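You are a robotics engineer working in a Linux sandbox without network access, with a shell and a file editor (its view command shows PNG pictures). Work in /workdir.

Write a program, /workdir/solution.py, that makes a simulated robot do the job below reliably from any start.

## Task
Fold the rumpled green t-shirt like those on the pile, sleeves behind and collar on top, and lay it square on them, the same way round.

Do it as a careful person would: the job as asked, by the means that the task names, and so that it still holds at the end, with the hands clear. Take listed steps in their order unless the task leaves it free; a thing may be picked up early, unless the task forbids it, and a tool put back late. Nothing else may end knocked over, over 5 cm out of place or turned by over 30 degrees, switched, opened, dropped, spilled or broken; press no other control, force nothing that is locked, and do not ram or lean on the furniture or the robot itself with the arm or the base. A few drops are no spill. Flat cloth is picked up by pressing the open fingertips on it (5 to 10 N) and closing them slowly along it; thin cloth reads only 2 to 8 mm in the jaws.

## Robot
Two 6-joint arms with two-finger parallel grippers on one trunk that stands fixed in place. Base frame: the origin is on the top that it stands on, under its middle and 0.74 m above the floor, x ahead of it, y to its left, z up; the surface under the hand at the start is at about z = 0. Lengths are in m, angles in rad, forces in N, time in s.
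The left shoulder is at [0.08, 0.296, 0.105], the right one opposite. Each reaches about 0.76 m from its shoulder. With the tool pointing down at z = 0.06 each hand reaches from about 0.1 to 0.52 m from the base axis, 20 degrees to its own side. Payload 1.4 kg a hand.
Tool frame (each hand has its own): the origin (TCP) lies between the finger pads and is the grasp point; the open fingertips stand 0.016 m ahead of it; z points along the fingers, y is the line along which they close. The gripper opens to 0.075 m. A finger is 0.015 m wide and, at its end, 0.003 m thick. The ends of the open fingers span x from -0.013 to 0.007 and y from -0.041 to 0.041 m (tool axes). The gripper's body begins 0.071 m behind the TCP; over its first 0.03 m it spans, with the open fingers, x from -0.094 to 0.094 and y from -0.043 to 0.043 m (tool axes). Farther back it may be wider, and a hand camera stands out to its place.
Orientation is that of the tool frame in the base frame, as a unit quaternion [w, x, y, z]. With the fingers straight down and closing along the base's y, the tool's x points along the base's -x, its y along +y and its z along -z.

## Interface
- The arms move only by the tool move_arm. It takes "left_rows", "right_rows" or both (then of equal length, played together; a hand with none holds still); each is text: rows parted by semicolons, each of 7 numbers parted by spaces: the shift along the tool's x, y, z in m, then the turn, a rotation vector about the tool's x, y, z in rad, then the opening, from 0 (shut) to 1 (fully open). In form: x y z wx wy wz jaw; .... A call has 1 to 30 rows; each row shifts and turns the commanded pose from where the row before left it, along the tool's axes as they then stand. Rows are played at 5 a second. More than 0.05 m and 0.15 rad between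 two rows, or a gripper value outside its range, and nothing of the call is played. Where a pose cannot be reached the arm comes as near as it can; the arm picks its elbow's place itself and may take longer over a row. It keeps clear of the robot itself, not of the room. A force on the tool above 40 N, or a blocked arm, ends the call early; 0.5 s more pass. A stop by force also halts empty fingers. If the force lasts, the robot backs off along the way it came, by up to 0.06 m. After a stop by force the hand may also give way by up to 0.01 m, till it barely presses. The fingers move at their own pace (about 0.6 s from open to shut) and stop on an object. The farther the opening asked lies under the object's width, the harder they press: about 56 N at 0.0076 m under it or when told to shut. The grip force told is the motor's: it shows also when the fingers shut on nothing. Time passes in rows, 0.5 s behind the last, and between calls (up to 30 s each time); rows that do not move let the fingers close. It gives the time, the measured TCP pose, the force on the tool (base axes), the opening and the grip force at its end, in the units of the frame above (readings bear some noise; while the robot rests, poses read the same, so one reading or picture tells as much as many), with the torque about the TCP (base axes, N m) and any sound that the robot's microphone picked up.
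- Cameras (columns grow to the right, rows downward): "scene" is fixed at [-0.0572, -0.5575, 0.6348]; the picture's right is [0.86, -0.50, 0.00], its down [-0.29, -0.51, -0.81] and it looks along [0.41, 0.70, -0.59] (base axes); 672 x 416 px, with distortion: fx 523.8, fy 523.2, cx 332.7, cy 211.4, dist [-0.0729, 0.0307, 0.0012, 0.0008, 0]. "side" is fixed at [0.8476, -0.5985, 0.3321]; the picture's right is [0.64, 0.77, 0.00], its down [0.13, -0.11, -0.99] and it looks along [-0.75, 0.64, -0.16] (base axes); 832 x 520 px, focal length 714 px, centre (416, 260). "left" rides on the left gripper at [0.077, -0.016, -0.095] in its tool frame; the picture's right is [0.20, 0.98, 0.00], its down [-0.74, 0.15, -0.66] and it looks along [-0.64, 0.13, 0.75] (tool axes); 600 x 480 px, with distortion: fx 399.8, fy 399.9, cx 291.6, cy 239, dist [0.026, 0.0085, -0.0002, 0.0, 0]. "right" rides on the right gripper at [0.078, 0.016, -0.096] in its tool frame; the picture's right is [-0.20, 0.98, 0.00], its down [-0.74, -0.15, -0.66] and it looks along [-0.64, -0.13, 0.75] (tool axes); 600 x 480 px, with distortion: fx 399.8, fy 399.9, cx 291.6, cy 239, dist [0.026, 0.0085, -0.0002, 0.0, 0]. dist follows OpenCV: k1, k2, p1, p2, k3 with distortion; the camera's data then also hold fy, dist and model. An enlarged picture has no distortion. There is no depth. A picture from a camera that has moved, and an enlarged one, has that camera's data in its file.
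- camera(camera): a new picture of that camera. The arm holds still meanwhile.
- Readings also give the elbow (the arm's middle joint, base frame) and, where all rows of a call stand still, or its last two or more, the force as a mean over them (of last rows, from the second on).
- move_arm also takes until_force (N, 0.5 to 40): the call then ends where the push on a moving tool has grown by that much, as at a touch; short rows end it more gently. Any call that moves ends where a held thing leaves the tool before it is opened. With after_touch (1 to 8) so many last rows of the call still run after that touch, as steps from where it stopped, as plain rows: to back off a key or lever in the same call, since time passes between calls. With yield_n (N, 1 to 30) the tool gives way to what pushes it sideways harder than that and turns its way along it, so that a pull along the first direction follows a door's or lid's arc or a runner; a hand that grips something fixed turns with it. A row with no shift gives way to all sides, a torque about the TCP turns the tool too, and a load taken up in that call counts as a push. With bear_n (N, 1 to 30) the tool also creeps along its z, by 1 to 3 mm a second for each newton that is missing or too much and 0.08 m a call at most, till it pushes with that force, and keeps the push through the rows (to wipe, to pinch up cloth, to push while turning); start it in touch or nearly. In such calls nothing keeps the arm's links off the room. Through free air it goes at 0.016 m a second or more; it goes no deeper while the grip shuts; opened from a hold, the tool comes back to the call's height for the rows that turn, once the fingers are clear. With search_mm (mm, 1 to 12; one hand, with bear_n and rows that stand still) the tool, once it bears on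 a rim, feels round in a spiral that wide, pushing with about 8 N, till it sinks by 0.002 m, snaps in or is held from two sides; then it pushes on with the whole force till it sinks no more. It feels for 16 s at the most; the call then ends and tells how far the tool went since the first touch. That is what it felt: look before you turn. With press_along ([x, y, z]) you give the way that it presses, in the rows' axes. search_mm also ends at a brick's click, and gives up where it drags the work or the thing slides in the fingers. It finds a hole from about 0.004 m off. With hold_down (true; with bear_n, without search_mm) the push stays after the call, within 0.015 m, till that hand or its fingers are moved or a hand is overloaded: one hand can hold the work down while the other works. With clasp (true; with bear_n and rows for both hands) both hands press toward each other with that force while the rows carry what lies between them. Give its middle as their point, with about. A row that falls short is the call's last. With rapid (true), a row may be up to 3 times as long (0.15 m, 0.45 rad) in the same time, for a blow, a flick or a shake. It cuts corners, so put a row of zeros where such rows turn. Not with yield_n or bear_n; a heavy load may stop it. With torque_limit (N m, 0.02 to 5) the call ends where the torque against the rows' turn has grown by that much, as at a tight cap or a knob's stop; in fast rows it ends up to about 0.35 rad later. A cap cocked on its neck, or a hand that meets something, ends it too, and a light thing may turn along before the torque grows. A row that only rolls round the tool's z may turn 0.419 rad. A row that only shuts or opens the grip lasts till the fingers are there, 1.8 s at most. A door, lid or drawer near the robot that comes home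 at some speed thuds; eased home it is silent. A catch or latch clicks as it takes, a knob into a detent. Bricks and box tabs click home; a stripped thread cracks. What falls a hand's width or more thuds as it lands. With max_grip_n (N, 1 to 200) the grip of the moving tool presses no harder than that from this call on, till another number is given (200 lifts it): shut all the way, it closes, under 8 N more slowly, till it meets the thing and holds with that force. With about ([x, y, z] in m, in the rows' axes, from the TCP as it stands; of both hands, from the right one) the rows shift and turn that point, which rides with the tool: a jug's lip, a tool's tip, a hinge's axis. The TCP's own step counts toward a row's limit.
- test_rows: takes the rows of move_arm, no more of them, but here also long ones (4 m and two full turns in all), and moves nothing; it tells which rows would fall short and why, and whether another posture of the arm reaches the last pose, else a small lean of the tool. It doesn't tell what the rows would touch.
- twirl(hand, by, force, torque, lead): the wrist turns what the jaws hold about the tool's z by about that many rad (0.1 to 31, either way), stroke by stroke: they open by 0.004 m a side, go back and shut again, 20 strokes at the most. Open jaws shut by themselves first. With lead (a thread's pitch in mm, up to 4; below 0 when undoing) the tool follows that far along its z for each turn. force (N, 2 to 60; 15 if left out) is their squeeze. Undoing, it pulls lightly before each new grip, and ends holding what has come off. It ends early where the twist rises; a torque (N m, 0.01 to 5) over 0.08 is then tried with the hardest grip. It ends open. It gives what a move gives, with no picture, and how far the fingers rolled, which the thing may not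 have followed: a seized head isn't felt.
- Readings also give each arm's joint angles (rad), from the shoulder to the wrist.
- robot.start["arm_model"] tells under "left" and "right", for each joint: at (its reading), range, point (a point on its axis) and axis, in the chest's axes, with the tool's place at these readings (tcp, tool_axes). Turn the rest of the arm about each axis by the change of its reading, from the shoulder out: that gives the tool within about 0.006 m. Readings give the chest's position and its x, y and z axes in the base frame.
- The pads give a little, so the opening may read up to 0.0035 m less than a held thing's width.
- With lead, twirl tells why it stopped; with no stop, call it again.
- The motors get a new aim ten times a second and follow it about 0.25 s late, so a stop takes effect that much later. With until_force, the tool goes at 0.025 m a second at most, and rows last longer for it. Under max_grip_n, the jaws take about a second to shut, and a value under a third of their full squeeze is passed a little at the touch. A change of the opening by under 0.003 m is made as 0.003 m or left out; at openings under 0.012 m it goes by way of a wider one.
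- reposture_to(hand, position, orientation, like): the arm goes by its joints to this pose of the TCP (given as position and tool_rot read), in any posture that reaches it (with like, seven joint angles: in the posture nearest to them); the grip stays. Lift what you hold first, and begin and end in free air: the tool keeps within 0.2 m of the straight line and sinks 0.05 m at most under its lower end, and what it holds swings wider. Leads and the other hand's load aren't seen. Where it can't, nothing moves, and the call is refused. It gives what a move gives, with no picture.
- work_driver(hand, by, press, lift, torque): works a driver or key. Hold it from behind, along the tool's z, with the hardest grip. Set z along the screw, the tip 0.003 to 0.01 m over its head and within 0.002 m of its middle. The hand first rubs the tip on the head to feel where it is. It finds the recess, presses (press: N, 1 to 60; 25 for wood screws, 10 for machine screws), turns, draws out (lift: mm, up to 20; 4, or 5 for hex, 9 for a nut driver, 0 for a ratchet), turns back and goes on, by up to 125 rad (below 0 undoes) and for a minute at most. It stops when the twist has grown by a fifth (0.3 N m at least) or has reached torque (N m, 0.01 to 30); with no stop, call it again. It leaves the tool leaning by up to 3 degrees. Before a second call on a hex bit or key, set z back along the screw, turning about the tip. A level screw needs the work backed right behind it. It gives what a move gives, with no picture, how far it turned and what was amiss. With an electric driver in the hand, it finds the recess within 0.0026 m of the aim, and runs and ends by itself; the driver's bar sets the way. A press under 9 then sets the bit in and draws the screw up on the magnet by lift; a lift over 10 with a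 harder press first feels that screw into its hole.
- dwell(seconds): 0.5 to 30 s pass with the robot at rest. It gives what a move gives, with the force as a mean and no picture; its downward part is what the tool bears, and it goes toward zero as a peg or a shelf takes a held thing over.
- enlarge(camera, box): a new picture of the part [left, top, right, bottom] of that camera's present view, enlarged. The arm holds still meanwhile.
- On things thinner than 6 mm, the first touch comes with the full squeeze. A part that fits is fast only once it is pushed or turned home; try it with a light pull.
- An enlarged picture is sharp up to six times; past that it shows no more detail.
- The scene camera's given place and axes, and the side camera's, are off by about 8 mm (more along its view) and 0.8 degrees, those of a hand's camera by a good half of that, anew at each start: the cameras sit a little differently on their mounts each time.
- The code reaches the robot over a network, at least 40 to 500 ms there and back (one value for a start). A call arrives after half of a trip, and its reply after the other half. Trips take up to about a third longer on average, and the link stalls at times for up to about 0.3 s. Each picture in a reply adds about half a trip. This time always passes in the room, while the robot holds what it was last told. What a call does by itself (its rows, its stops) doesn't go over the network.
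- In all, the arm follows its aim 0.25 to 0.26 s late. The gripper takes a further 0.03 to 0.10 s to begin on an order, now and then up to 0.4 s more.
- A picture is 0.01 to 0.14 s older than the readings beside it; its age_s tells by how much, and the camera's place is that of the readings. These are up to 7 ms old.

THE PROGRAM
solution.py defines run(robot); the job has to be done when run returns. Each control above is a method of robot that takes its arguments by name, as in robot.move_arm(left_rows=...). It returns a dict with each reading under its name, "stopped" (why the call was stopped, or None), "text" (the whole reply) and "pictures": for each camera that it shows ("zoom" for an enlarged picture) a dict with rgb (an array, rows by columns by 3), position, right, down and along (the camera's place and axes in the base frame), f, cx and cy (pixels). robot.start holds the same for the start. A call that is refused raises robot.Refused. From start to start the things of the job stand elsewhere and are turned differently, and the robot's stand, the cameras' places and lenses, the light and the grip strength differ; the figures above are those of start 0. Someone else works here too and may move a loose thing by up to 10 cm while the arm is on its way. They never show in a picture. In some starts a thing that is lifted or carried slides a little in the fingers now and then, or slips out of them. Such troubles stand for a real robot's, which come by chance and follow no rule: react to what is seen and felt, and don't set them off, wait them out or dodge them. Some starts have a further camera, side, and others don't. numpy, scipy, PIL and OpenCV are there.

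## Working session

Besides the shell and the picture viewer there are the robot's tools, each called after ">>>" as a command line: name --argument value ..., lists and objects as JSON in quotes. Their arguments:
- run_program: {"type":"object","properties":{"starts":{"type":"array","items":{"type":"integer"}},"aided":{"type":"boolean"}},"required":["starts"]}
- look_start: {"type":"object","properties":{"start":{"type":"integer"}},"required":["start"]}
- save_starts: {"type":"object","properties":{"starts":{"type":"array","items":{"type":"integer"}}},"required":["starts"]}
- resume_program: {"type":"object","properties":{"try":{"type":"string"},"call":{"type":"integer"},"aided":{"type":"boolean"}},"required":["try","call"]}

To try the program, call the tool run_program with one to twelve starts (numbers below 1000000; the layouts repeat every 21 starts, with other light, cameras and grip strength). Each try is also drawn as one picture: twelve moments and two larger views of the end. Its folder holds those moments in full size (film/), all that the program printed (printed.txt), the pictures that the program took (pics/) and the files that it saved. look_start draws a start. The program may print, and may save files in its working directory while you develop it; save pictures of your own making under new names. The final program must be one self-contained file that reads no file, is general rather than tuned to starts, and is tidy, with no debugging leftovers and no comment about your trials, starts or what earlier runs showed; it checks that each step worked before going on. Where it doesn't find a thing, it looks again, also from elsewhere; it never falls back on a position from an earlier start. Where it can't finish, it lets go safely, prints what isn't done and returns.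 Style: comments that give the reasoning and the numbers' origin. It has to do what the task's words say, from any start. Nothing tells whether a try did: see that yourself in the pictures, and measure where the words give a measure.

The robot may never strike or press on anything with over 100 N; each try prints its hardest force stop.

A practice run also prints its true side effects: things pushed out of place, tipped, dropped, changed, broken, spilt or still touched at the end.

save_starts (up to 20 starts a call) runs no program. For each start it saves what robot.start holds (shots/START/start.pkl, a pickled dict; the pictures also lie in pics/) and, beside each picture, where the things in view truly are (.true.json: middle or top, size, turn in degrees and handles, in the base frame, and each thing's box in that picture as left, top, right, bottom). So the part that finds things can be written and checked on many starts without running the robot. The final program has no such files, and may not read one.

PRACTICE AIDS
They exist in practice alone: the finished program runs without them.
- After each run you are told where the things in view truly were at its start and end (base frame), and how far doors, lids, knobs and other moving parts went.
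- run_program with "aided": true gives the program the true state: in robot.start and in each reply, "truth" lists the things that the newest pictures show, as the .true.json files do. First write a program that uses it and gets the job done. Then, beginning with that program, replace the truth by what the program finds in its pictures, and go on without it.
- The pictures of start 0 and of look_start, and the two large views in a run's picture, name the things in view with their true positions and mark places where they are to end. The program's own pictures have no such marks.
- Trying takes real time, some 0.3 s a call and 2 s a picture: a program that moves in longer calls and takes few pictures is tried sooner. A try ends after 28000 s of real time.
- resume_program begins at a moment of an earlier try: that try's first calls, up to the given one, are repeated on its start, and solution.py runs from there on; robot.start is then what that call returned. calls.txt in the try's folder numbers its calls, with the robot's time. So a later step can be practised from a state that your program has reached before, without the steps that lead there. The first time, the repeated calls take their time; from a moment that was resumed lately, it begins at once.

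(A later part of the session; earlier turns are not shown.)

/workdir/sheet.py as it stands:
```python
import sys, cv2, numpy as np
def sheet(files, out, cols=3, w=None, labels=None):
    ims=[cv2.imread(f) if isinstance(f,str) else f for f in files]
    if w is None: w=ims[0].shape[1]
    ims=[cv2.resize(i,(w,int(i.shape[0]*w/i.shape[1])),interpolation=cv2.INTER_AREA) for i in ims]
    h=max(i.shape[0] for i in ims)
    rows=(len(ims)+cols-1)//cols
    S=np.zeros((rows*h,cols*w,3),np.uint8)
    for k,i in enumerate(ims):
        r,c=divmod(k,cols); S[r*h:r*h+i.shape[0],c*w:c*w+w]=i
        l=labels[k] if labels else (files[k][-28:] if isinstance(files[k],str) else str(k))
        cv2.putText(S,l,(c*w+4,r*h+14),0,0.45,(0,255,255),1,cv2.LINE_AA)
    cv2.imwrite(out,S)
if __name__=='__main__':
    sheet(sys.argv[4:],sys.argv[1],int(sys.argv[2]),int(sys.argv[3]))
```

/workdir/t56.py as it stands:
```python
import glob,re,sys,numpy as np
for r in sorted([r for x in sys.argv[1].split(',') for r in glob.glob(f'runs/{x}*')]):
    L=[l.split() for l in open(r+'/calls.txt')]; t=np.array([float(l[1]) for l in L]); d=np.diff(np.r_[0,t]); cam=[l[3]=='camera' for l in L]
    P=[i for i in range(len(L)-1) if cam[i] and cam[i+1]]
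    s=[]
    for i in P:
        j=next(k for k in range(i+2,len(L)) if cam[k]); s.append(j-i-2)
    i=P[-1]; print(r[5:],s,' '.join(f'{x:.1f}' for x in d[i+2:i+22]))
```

View /workdir/v/a.png

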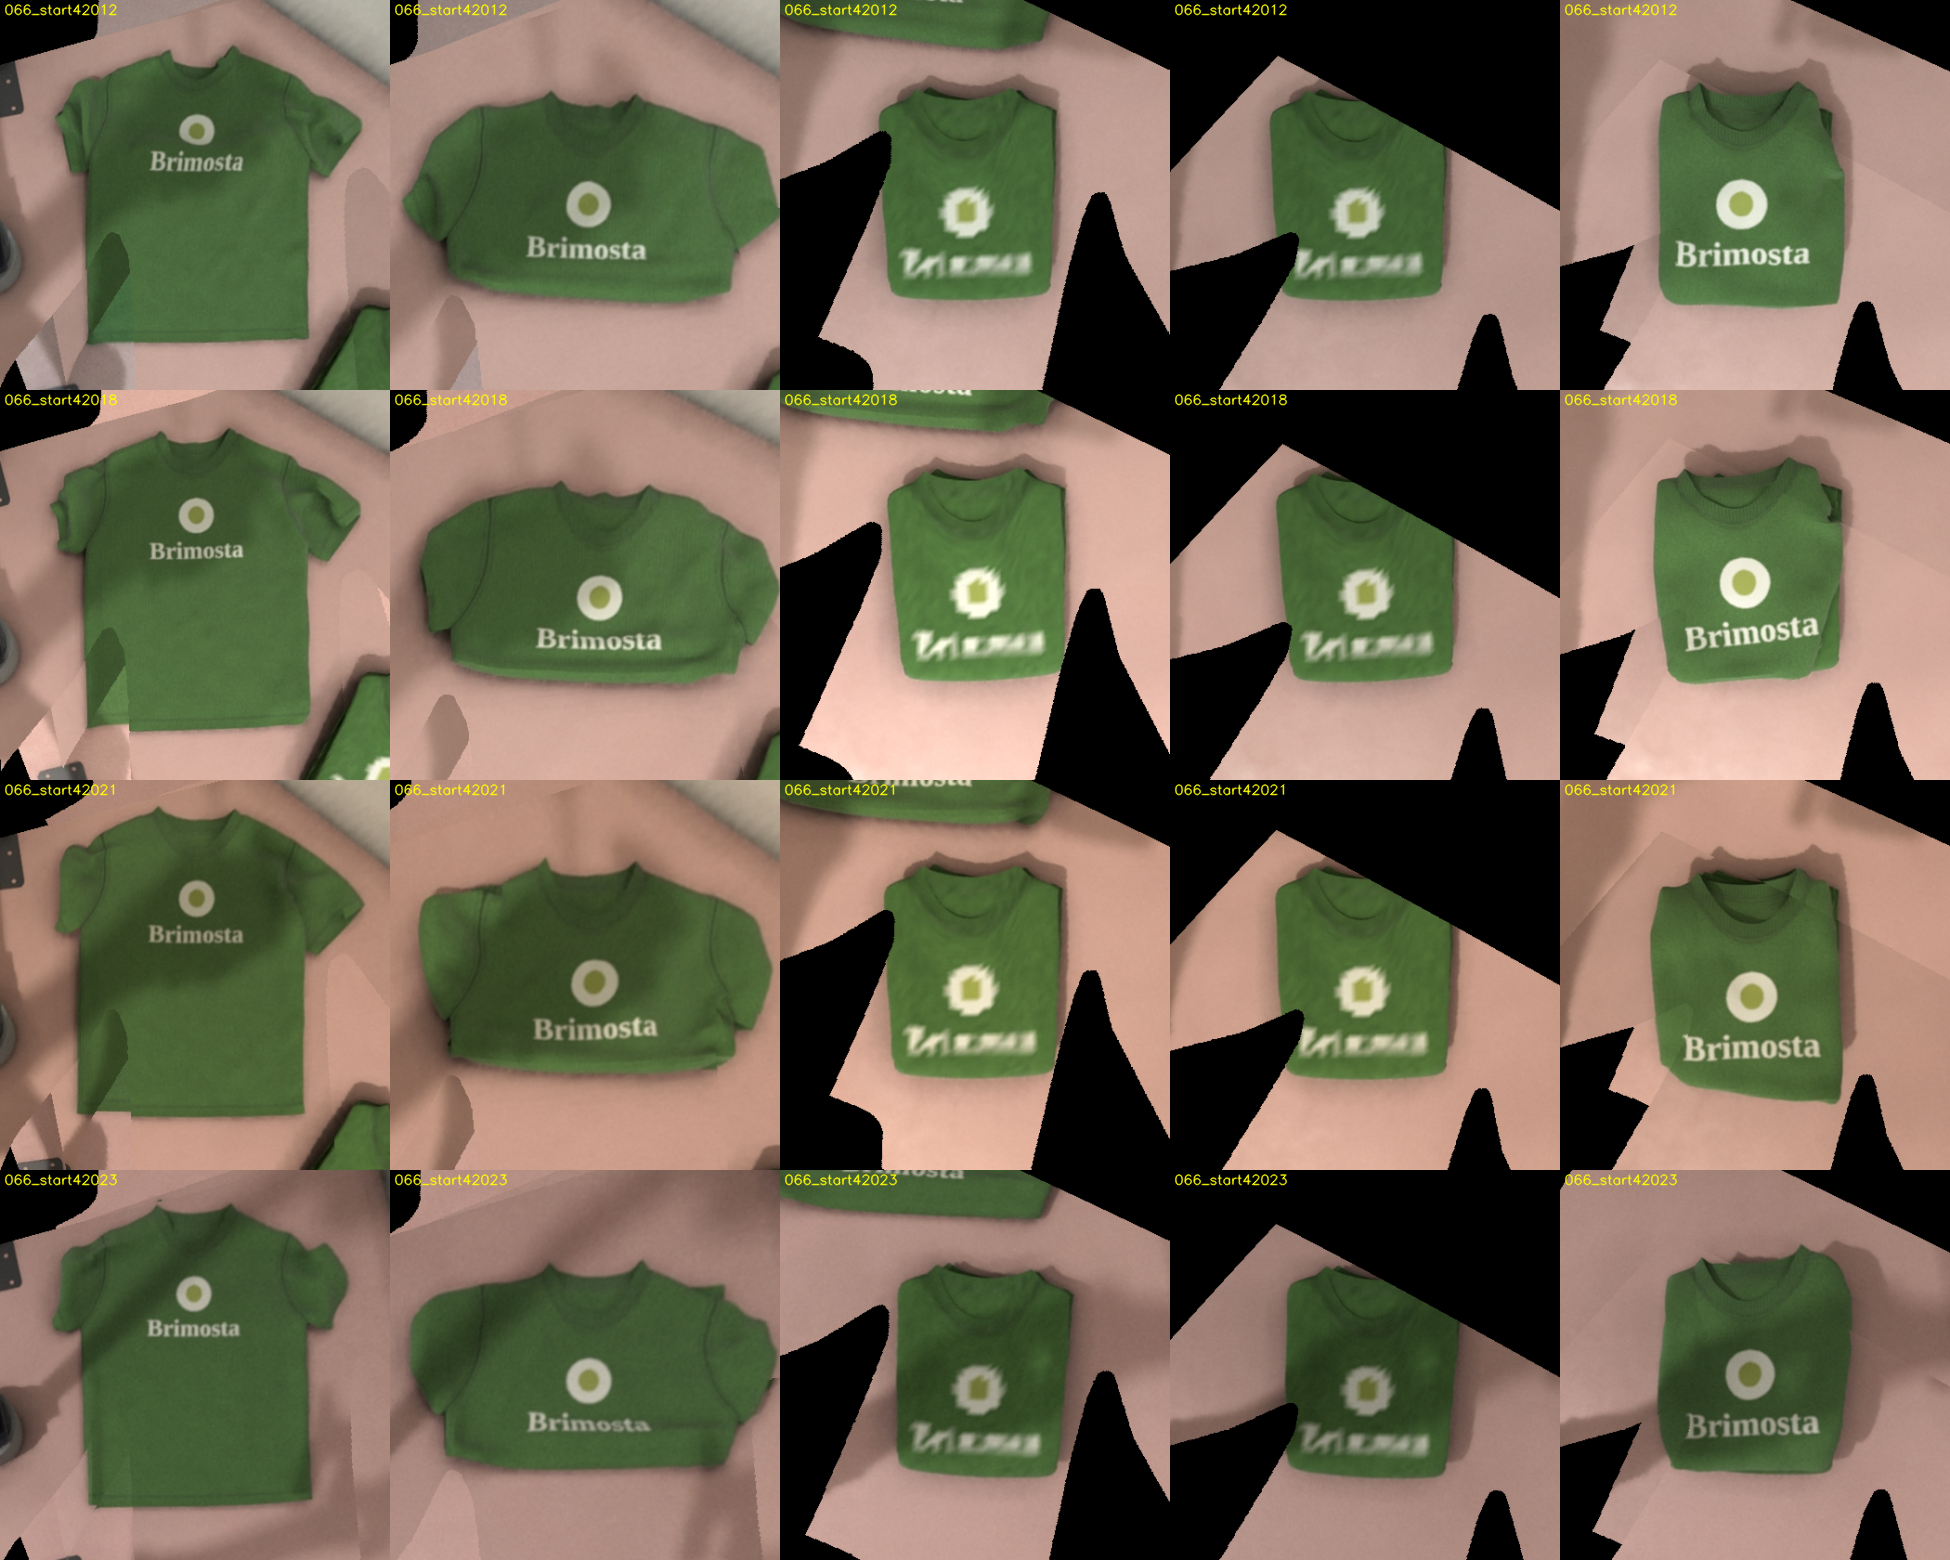

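>>> run_program --starts '[42024,42025,42026,42027,42028,42029,42030,42031,42032,42033,42034,42035]'

```text
start 42024: the program ran to its end; ended at 449 s after 225 calls; force stops 0; side effects: none; picture: runs/068_start42024/film.png
truly, at the start (base frame, m): green t-shirt middle [0.274, -0.023, 0.009], its own corners (two of the hem, then the upper outer ends) [[0.162, 0.141, 0.002], [0.131, -0.097, 0.002], [0.224, -0.226, 0.002], [0.432, 0.151, 0.003]], the middle of its top edge [0.42, -0.115, 0.002], 64% lying open; folded green t-shirt middle [0.298, -0.417, 0.031], turned -89.0 degrees; folded green t-shirt middle [0.309, -0.424, 0.01], turned -91.0 degrees
truly, at the end (base frame, m): green t-shirt middle [0.302, -0.443, 0.054], its own corners (two of the hem, then the upper outer ends) [[0.386, -0.441, 0.043], [0.4, -0.45, 0.047], [0.351, -0.421, 0.043], [0.326, -0.495, 0.059]], the middle of its top edge [0.41, -0.45, 0.044], 26% lying open; folded green t-shirt middle [0.305, -0.432, 0.031], turned -95.0 degrees; folded green t-shirt middle [0.315, -0.435, 0.01], turned -95.0 degrees

start 42025: the program ran to its end; ended at 318 s after 171 calls; force stops 0; side effects: none; picture: runs/068_start42025/film.png
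truly, at the start (base frame, m): green t-shirt middle [0.243, 0.03, 0.009], its own corners (two of the hem, then the upper outer ends) [[0.047, 0.069, 0.002], [0.193, -0.122, 0.002], [0.349, -0.15, 0.002], [0.233, 0.265, 0.003]], the middle of its top edge [0.41, 0.068, 0.002], 63% lying open; folded green t-shirt middle [0.541, -0.331, 0.031], turned -44.0 degrees; folded green t-shirt middle [0.554, -0.329, 0.01], turned -46.0 degrees
truly, at the end (base frame, m): green t-shirt middle [0.536, -0.31, 0.054], its own corners (two of the hem, then the upper outer ends) [[0.576, -0.244, 0.043], [0.585, -0.263, 0.045], [0.532, -0.272, 0.043], [0.57, -0.305, 0.051]], the middle of its top edge [0.619, -0.227, 0.045], 27% lying open; folded green t-shirt middle [0.549, -0.316, 0.031], turned -49.0 degrees; folded green t-shirt middle [0.552, -0.303, 0.01], turned -48.0 degrees

start 42026: the program ran to its end; ended at 359 s after 157 calls; force stops 0; side effects: none; picture: runs/068_start42026/film.png
truly, at the start (base frame, m): green t-shirt middle [0.228, -0.015, 0.009], its own corners (two of the hem, then the upper outer ends) [[0.035, -0.062, 0.002], [0.247, -0.174, 0.002], [0.401, -0.133, 0.002], [0.121, 0.195, 0.003]], the middle of its top edge [0.365, 0.09, 0.002], 64% lying open; folded green t-shirt middle [0.506, -0.296, 0.031], turned -44.0 degrees; folded green t-shirt middle [0.519, -0.294, 0.01], turned -46.0 degrees
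truly, at the end (base frame, m): green t-shirt middle [0.492, -0.285, 0.053], its own corners (two of the hem, then the upper outer ends) [[0.554, -0.24, 0.046], [0.559, -0.247, 0.043], [0.483, -0.257, 0.043], [0.536, -0.289, 0.051]], the middle of its top edge [0.588, -0.215, 0.042], 28% lying open; folded green t-shirt middle [0.497, -0.284, 0.031], turned -50.0 degrees; folded green t-shirt middle [0.506, -0.277, 0.01], turned -50.0 degrees

start 42027: the program ran to its end; ended at 318 s after 169 calls; force stops 0; side effects: none; picture: runs/068_start42027/film.png
truly, at the start (base frame, m): green t-shirt middle [0.289, 0.022, 0.009], its own corners (two of the hem, then the upper outer ends) [[0.09, 0.015, 0.002], [0.275, -0.137, 0.002], [0.434, -0.128, 0.002], [0.226, 0.249, 0.003]], the middle of its top edge [0.444, 0.097, 0.002], 64% lying open; folded green t-shirt middle [0.506, -0.296, 0.031], turned -44.0 degrees; folded green t-shirt middle [0.519, -0.294, 0.01], turned -46.0 degrees
truly, at the end (base frame, m): green t-shirt middle [0.496, -0.288, 0.053], its own corners (two of the hem, then the upper outer ends) [[0.556, -0.234, 0.047], [0.557, -0.254, 0.045], [0.496, -0.257, 0.044], [0.533, -0.289, 0.051]], the middle of its top edge [0.585, -0.207, 0.043], 28% lying open; folded green t-shirt middle [0.509, -0.286, 0.031], turned -49.0 degrees; folded green t-shirt middle [0.513, -0.274, 0.01], turned -47.0 degrees

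start 42028: the program ran to its end; ended at 301 s after 154 calls; force stops 0; side effects: none; picture: runs/068_start42028/film.png
truly, at the start (base frame, m): green t-shirt middle [0.238, 0.024, 0.009], its own corners (two of the hem, then the upper outer ends) [[0.043, 0.065, 0.002], [0.187, -0.127, 0.002], [0.343, -0.156, 0.002], [0.231, 0.26, 0.003]], the middle of its top edge [0.407, 0.06, 0.002], 64% lying open; folded green t-shirt middle [0.506, -0.296, 0.031], turned -44.0 degrees; folded green t-shirt middle [0.519, -0.294, 0.01], turned -46.0 degrees
truly, at the end (base frame, m): green t-shirt middle [0.495, -0.288, 0.053], its own corners (two of the hem, then the upper outer ends) [[0.558, -0.227, 0.043], [0.552, -0.248, 0.044], [0.48, -0.238, 0.043], [0.533, -0.282, 0.053]], the middle of its top edge [0.59, -0.22, 0.043], 28% lying open; folded green t-shirt middle [0.505, -0.289, 0.031], turned -54.0 degrees; folded green t-shirt middle [0.513, -0.28, 0.01], turned -53.0 degrees

start 42029: the program ran to its end; ended at 342 s after 171 calls; force stops 0; side effects: none; picture: runs/068_start42029/film.png
truly, at the start (base frame, m): green t-shirt middle [0.244, -0.036, 0.009], its own corners (two of the hem, then the upper outer ends) [[0.055, -0.098, 0.002], [0.275, -0.193, 0.002], [0.425, -0.14, 0.002], [0.119, 0.164, 0.003]], the middle of its top edge [0.371, 0.08, 0.002], 64% lying open; folded green t-shirt middle [0.506, -0.296, 0.031], turned -44.0 degrees; folded green t-shirt middle [0.519, -0.294, 0.01], turned -46.0 degrees
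truly, at the end (base frame, m): green t-shirt middle [0.493, -0.286, 0.053], its own corners (two of the hem, then the upper outer ends) [[0.555, -0.222, 0.043], [0.555, -0.252, 0.043], [0.485, -0.256, 0.043], [0.539, -0.29, 0.051]], the middle of its top edge [0.587, -0.213, 0.043], 30% lying open; folded green t-shirt middle [0.507, -0.282, 0.031], turned -55.0 degrees; folded green t-shirt middle [0.514, -0.275, 0.01], turned -53.0 degrees

start 42030: the program ran to its end; ended at 409 s after 225 calls; force stops 0; side effects: none; picture: runs/068_start42030/film.png
truly, at the start (base frame, m): green t-shirt middle [0.221, -0.092, 0.009], its own corners (two of the hem, then the upper outer ends) [[0.087, 0.056, 0.002], [0.09, -0.184, 0.002], [0.199, -0.3, 0.002], [0.354, 0.102, 0.003]], the middle of its top edge [0.378, -0.162, 0.002], 64% lying open; folded green t-shirt middle [0.198, -0.517, 0.031], turned -89.0 degrees
truly, at the end (base frame, m): green t-shirt middle [0.188, -0.524, 0.054], its own corners (two of the hem, then the upper outer ends) [[0.284, -0.498, 0.043], [0.254, -0.511, 0.043], [0.197, -0.495, 0.043], [0.231, -0.539, 0.052]], the middle of its top edge [0.297, -0.5, 0.047], 28% lying open; folded green t-shirt middle [0.203, -0.534, 0.031], turned -80.0 degrees; folded green t-shirt middle [0.207, -0.534, 0.01], turned -82.0 degrees

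start 42031: the program ran to its end; ended at 400 s after 211 calls; force stops 0; side effects: none; picture: runs/068_start42031/film.png
truly, at the start (base frame, m): green t-shirt middle [0.291, 0.029, 0.009], its own corners (two of the hem, then the upper outer ends) [[0.136, 0.155, 0.002], [0.176, -0.082, 0.002], [0.302, -0.179, 0.002], [0.392, 0.242, 0.003]], the middle of its top edge [0.457, -0.016, 0.002], 64% lying open; folded green t-shirt middle [0.298, -0.417, 0.031], turned -89.0 degrees; folded green t-shirt middle [0.309, -0.424, 0.01], turned -91.0 degrees
truly, at the end (base frame, m): green t-shirt middle [0.299, -0.433, 0.053], its own corners (two of the hem, then the upper outer ends) [[0.388, -0.418, 0.043], [0.375, -0.426, 0.043], [0.329, -0.402, 0.043], [0.34, -0.486, 0.054]], the middle of its top edge [0.415, -0.43, 0.043], 28% lying open; folded green t-shirt middle [0.304, -0.433, 0.031], turned -91.0 degrees; folded green t-shirt middle [0.314, -0.432, 0.01], turned -91.0 degrees

start 42032: the program ran to its end; ended at 347 s after 168 calls; force stops 0; side effects: none; picture: runs/068_start42032/film.png
truly, at the start (base frame, m): green t-shirt middle [0.269, -0.09, 0.009], its own corners (two of the hem, then the upper outer ends) [[0.076, -0.136, 0.002], [0.287, -0.249, 0.002], [0.441, -0.209, 0.002], [0.163, 0.12, 0.003]], the middle of its top edge [0.407, 0.014, 0.002], 64% lying open; folded green t-shirt middle [0.541, -0.331, 0.031], turned -44.0 degrees; folded green t-shirt middle [0.554, -0.329, 0.01], turned -46.0 degrees
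truly, at the end (base frame, m): green t-shirt middle [0.55, -0.313, 0.054], its own corners (two of the hem, then the upper outer ends) [[0.606, -0.254, 0.043], [0.617, -0.256, 0.043], [0.551, -0.295, 0.042], [0.602, -0.317, 0.053]], the middle of its top edge [0.629, -0.237, 0.043], 27% lying open; folded green t-shirt middle [0.552, -0.309, 0.031], turned -47.0 degrees; folded green t-shirt middle [0.558, -0.298, 0.01], turned -46.0 degrees

start 42033: the program ran to its end; ended at 325 s after 170 calls; force stops 0; side effects: none; picture: runs/068_start42033/film.png
truly, at the start (base frame, m): green t-shirt middle [0.219, -0.058, 0.009], its own corners (two of the hem, then the upper outer ends) [[0.033, -0.127, 0.002], [0.256, -0.214, 0.002], [0.404, -0.155, 0.002], [0.088, 0.138, 0.003]], the middle of its top edge [0.343, 0.062, 0.002], 64% lying open; folded green t-shirt middle [0.506, -0.296, 0.031], turned -44.0 degrees; folded green t-shirt middle [0.519, -0.294, 0.01], turned -46.0 degrees
truly, at the end (base frame, m): green t-shirt middle [0.485, -0.303, 0.055], its own corners (two of the hem, then the upper outer ends) [[0.558, -0.228, 0.043], [0.518, -0.25, 0.043], [0.477, -0.28, 0.042], [0.531, -0.303, 0.058]], the middle of its top edge [0.581, -0.241, 0.044], 28% lying open; folded green t-shirt middle [0.502, -0.3, 0.031], turned -54.0 degrees; folded green t-shirt middle [0.511, -0.292, 0.01], turned -54.0 degrees

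start 42034: the program ran to its end; ended at 347 s after 154 calls; force stops 0; side effects: none; picture: runs/068_start42034/film.png
truly, at the start (base frame, m): green t-shirt middle [0.229, -0.064, 0.009], its own corners (two of the hem, then the upper outer ends) [[0.033, -0.099, 0.002], [0.238, -0.224, 0.002], [0.394, -0.193, 0.002], [0.135, 0.151, 0.003]], the middle of its top edge [0.372, 0.032, 0.002], 64% lying open; folded green t-shirt middle [0.506, -0.296, 0.031], turned -44.0 degrees; folded green t-shirt middle [0.519, -0.294, 0.01], turned -46.0 degrees
truly, at the end (base frame, m): green t-shirt middle [0.493, -0.3, 0.053], its own corners (two of the hem, then the upper outer ends) [[0.559, -0.225, 0.051], [0.537, -0.246, 0.043], [0.485, -0.267, 0.042], [0.544, -0.303, 0.05]], the middle of its top edge [0.58, -0.226, 0.047], 28% lying open; folded green t-shirt middle [0.504, -0.291, 0.031], turned -49.0 degrees; folded green t-shirt middle [0.515, -0.285, 0.01], turned -50.0 degrees

start 42035: the program ran to its end; ended at 396 s after 169 calls; force stops 0; side effects: none; picture: runs/068_start42035/film.png
truly, at the start (base frame, m): green t-shirt middle [0.235, 0.057, 0.009], its own corners (two of the hem, then the upper outer ends) [[0.039, 0.095, 0.002], [0.186, -0.095, 0.002], [0.343, -0.122, 0.002], [0.224, 0.293, 0.003]], the middle of its top edge [0.403, 0.096, 0.002], 63% lying open; folded green t-shirt middle [0.506, -0.296, 0.031], turned -44.0 degrees; folded green t-shirt middle [0.519, -0.294, 0.01], turned -46.0 degrees
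truly, at the end (base frame, m): green t-shirt middle [0.492, -0.289, 0.055], its own corners (two of the hem, then the upper outer ends) [[0.526, -0.22, 0.043], [0.552, -0.236, 0.043], [0.499, -0.255, 0.043], [0.539, -0.296, 0.062]], the middle of its top edge [0.58, -0.216, 0.043], 26% lying open; folded green t-shirt middle [0.501, -0.288, 0.031], turned -52.0 degrees; folded green t-shirt middle [0.512, -0.285, 0.01], turned -53.0 degrees
```

>>> save_starts --starts '[42024,42025,42026,42027,42028,42029,42030,42031,42032,42033,42034,42035]'

```text
shots/42024: start.pkl, pics/000_scene.true.json, pics/000_right.true.json, pics/000_left.true.json, pics/000_side.true.json
shots/42025: start.pkl, pics/000_scene.true.json, pics/000_right.true.json, pics/000_left.true.json, pics/000_side.true.json
shots/42026: start.pkl, pics/000_scene.true.json, pics/000_right.true.json, pics/000_left.true.json, pics/000_side.true.json
shots/42027: start.pkl, pics/000_scene.true.json, pics/000_right.true.json, pics/000_left.true.json, pics/000_side.true.json
shots/42028: start.pkl, pics/000_scene.true.json, pics/000_right.true.json, pics/000_left.true.json, pics/000_side.true.json
shots/42029: start.pkl, pics/000_scene.true.json, pics/000_right.true.json, pics/000_left.true.json, pics/000_side.true.json
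shots/42030: start.pkl, pics/000_scene.true.json, pics/000_right.true.json, pics/000_left.true.json, pics/000_side.true.json
shots/42031: start.pkl, pics/000_scene.true.json, pics/000_right.true.json, pics/000_left.true.json, pics/000_side.true.json
shots/42032: start.pkl, pics/000_scene.true.json, pics/000_right.true.json, pics/000_left.true.json, pics/000_side.true.json
shots/42033: start.pkl, pics/000_scene.true.json, pics/000_right.true.json, pics/000_left.true.json, pics/000_side.true.json
shots/42034: start.pkl, pics/000_scene.true.json, pics/000_right.true.json, pics/000_left.true.json, pics/000_side.true.json
shots/42035: start.pkl, pics/000_scene.true.json, pics/000_right.true.json, pics/000_left.true.json, pics/000_side.true.json
```

```bash
cd /workdir && for d in runs/068*; do echo "$d: $(cat $d/printed.txt | tr '\n' ' ')"; done; OMP_NUM_THREADS=1 python fin.py 068; python t56.py 068 | cut -c1-32
```

```text
runs/068_start42024: 
runs/068_start42025: 
runs/068_start42026: 
runs/068_start42027: 
runs/068_start42028: 
runs/068_start42029: 
runs/068_start42030: 
runs/068_start42031: 
runs/068_start42032: 
runs/068_start42033: 
runs/068_start42034: 
runs/068_start42035: 
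068_start42024 pile 210x173 | laid: size  +11   -6 centre   +1   -1 turn +3 farthest(front back left right)  +15   +8   -2   +2 | end: size  +12   +0 box  +19   +8
068_start42025 pile 211x177 | laid: size   +9  +18 centre   +4  +13 turn +2 farthest(front back left right)  +16   +1  +21   -4 | end: size   +9   +7 box  +14   +3
068_start42026 pile 210x174 | laid: size  +15  +12 centre   +5   +6 turn -3 farthest(front back left right)  +14   +9  +13   -0 | end: size  +15   +9 box  +21   +9
068_start42027 pile 208x173 | laid: size  +12  +15 centre   +2   +8 turn +2 farthest(front back left right)  +11   +8  +14   -2 | end: size  +12  +12 box  +14  +10
068_start42028 pile 209x174 | laid: size  +11  +16 centre   +3  +12 turn +1 farthest(front back left right)  +14   +3  +19   -4 | end: size  +12  +12 box  +18   +9
068_start42029 pile 208x174 | laid: size  +13  +19 centre   -3   +8 turn +2 farthest(front back left right)   +8  +10  +16   +4 | end: size  +13  +17 box  +19  +15
068_start42030 pile 206x174 | laid: size   +9  +20 centre   +1  +11 turn +1 farthest(front back left right)   +9   +4  +20   -2 | end: size  +10  +20 box  +16  +18
068_start42031 pile 209x172 | laid: size  +15  +10 centre   +3   +4 turn +3 farthest(front back left right)  +14   +4  +11   -1 | end: size  +16   +9 box  +20   +6
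068_start42032 pile 208x174 | laid: size   +8  +10 centre   +0   +4 turn +2 farthest(front back left right)   +9   +5   +7   +1 | end: size   +8   +8 box  +12   +6
068_start42033 pile 208x176 | laid: size   +7  +16 centre   -4   +8 turn +0 farthest(front back left right)   +1   +9  +15   -2 | end: size   +7  +12 box  +10   +7
068_start42034 pile 210x174 | laid: size   +8  +14 centre   -3   +3 turn -2 farthest(front back left right)   +5  +11   +8   +3 | end: size  +10  +11 box  +10  +10
068_start42035 pile 210x174 | laid: size   +9   +5 centre   -1   +7 turn +1 farthest(front back left right)   +4   +9   +7   -4 | end: size  +11   +0 box  +15   -3
068_start42024 [16, 15, 26] 1.8 
068_start42025 [16, 14, 26] 1.5 
068_start42026 [17, 14, 27] 1.9 
068_start42027 [17, 15, 26] 1.2 
068_start42028 [16, 14, 26] 1.2 
068_start42029 [17, 15, 28] 1.4 
068_start42030 [18, 15, 29] 1.3 
068_start42031 [18, 15, 25] 1.5 
068_start42032 [17, 13, 26] 1.5 
068_start42033 [17, 13, 27] 1.4 
068_start42034 [17, 14, 25] 1.7 
068_start42035 [16, 14, 27] 1.9 
```

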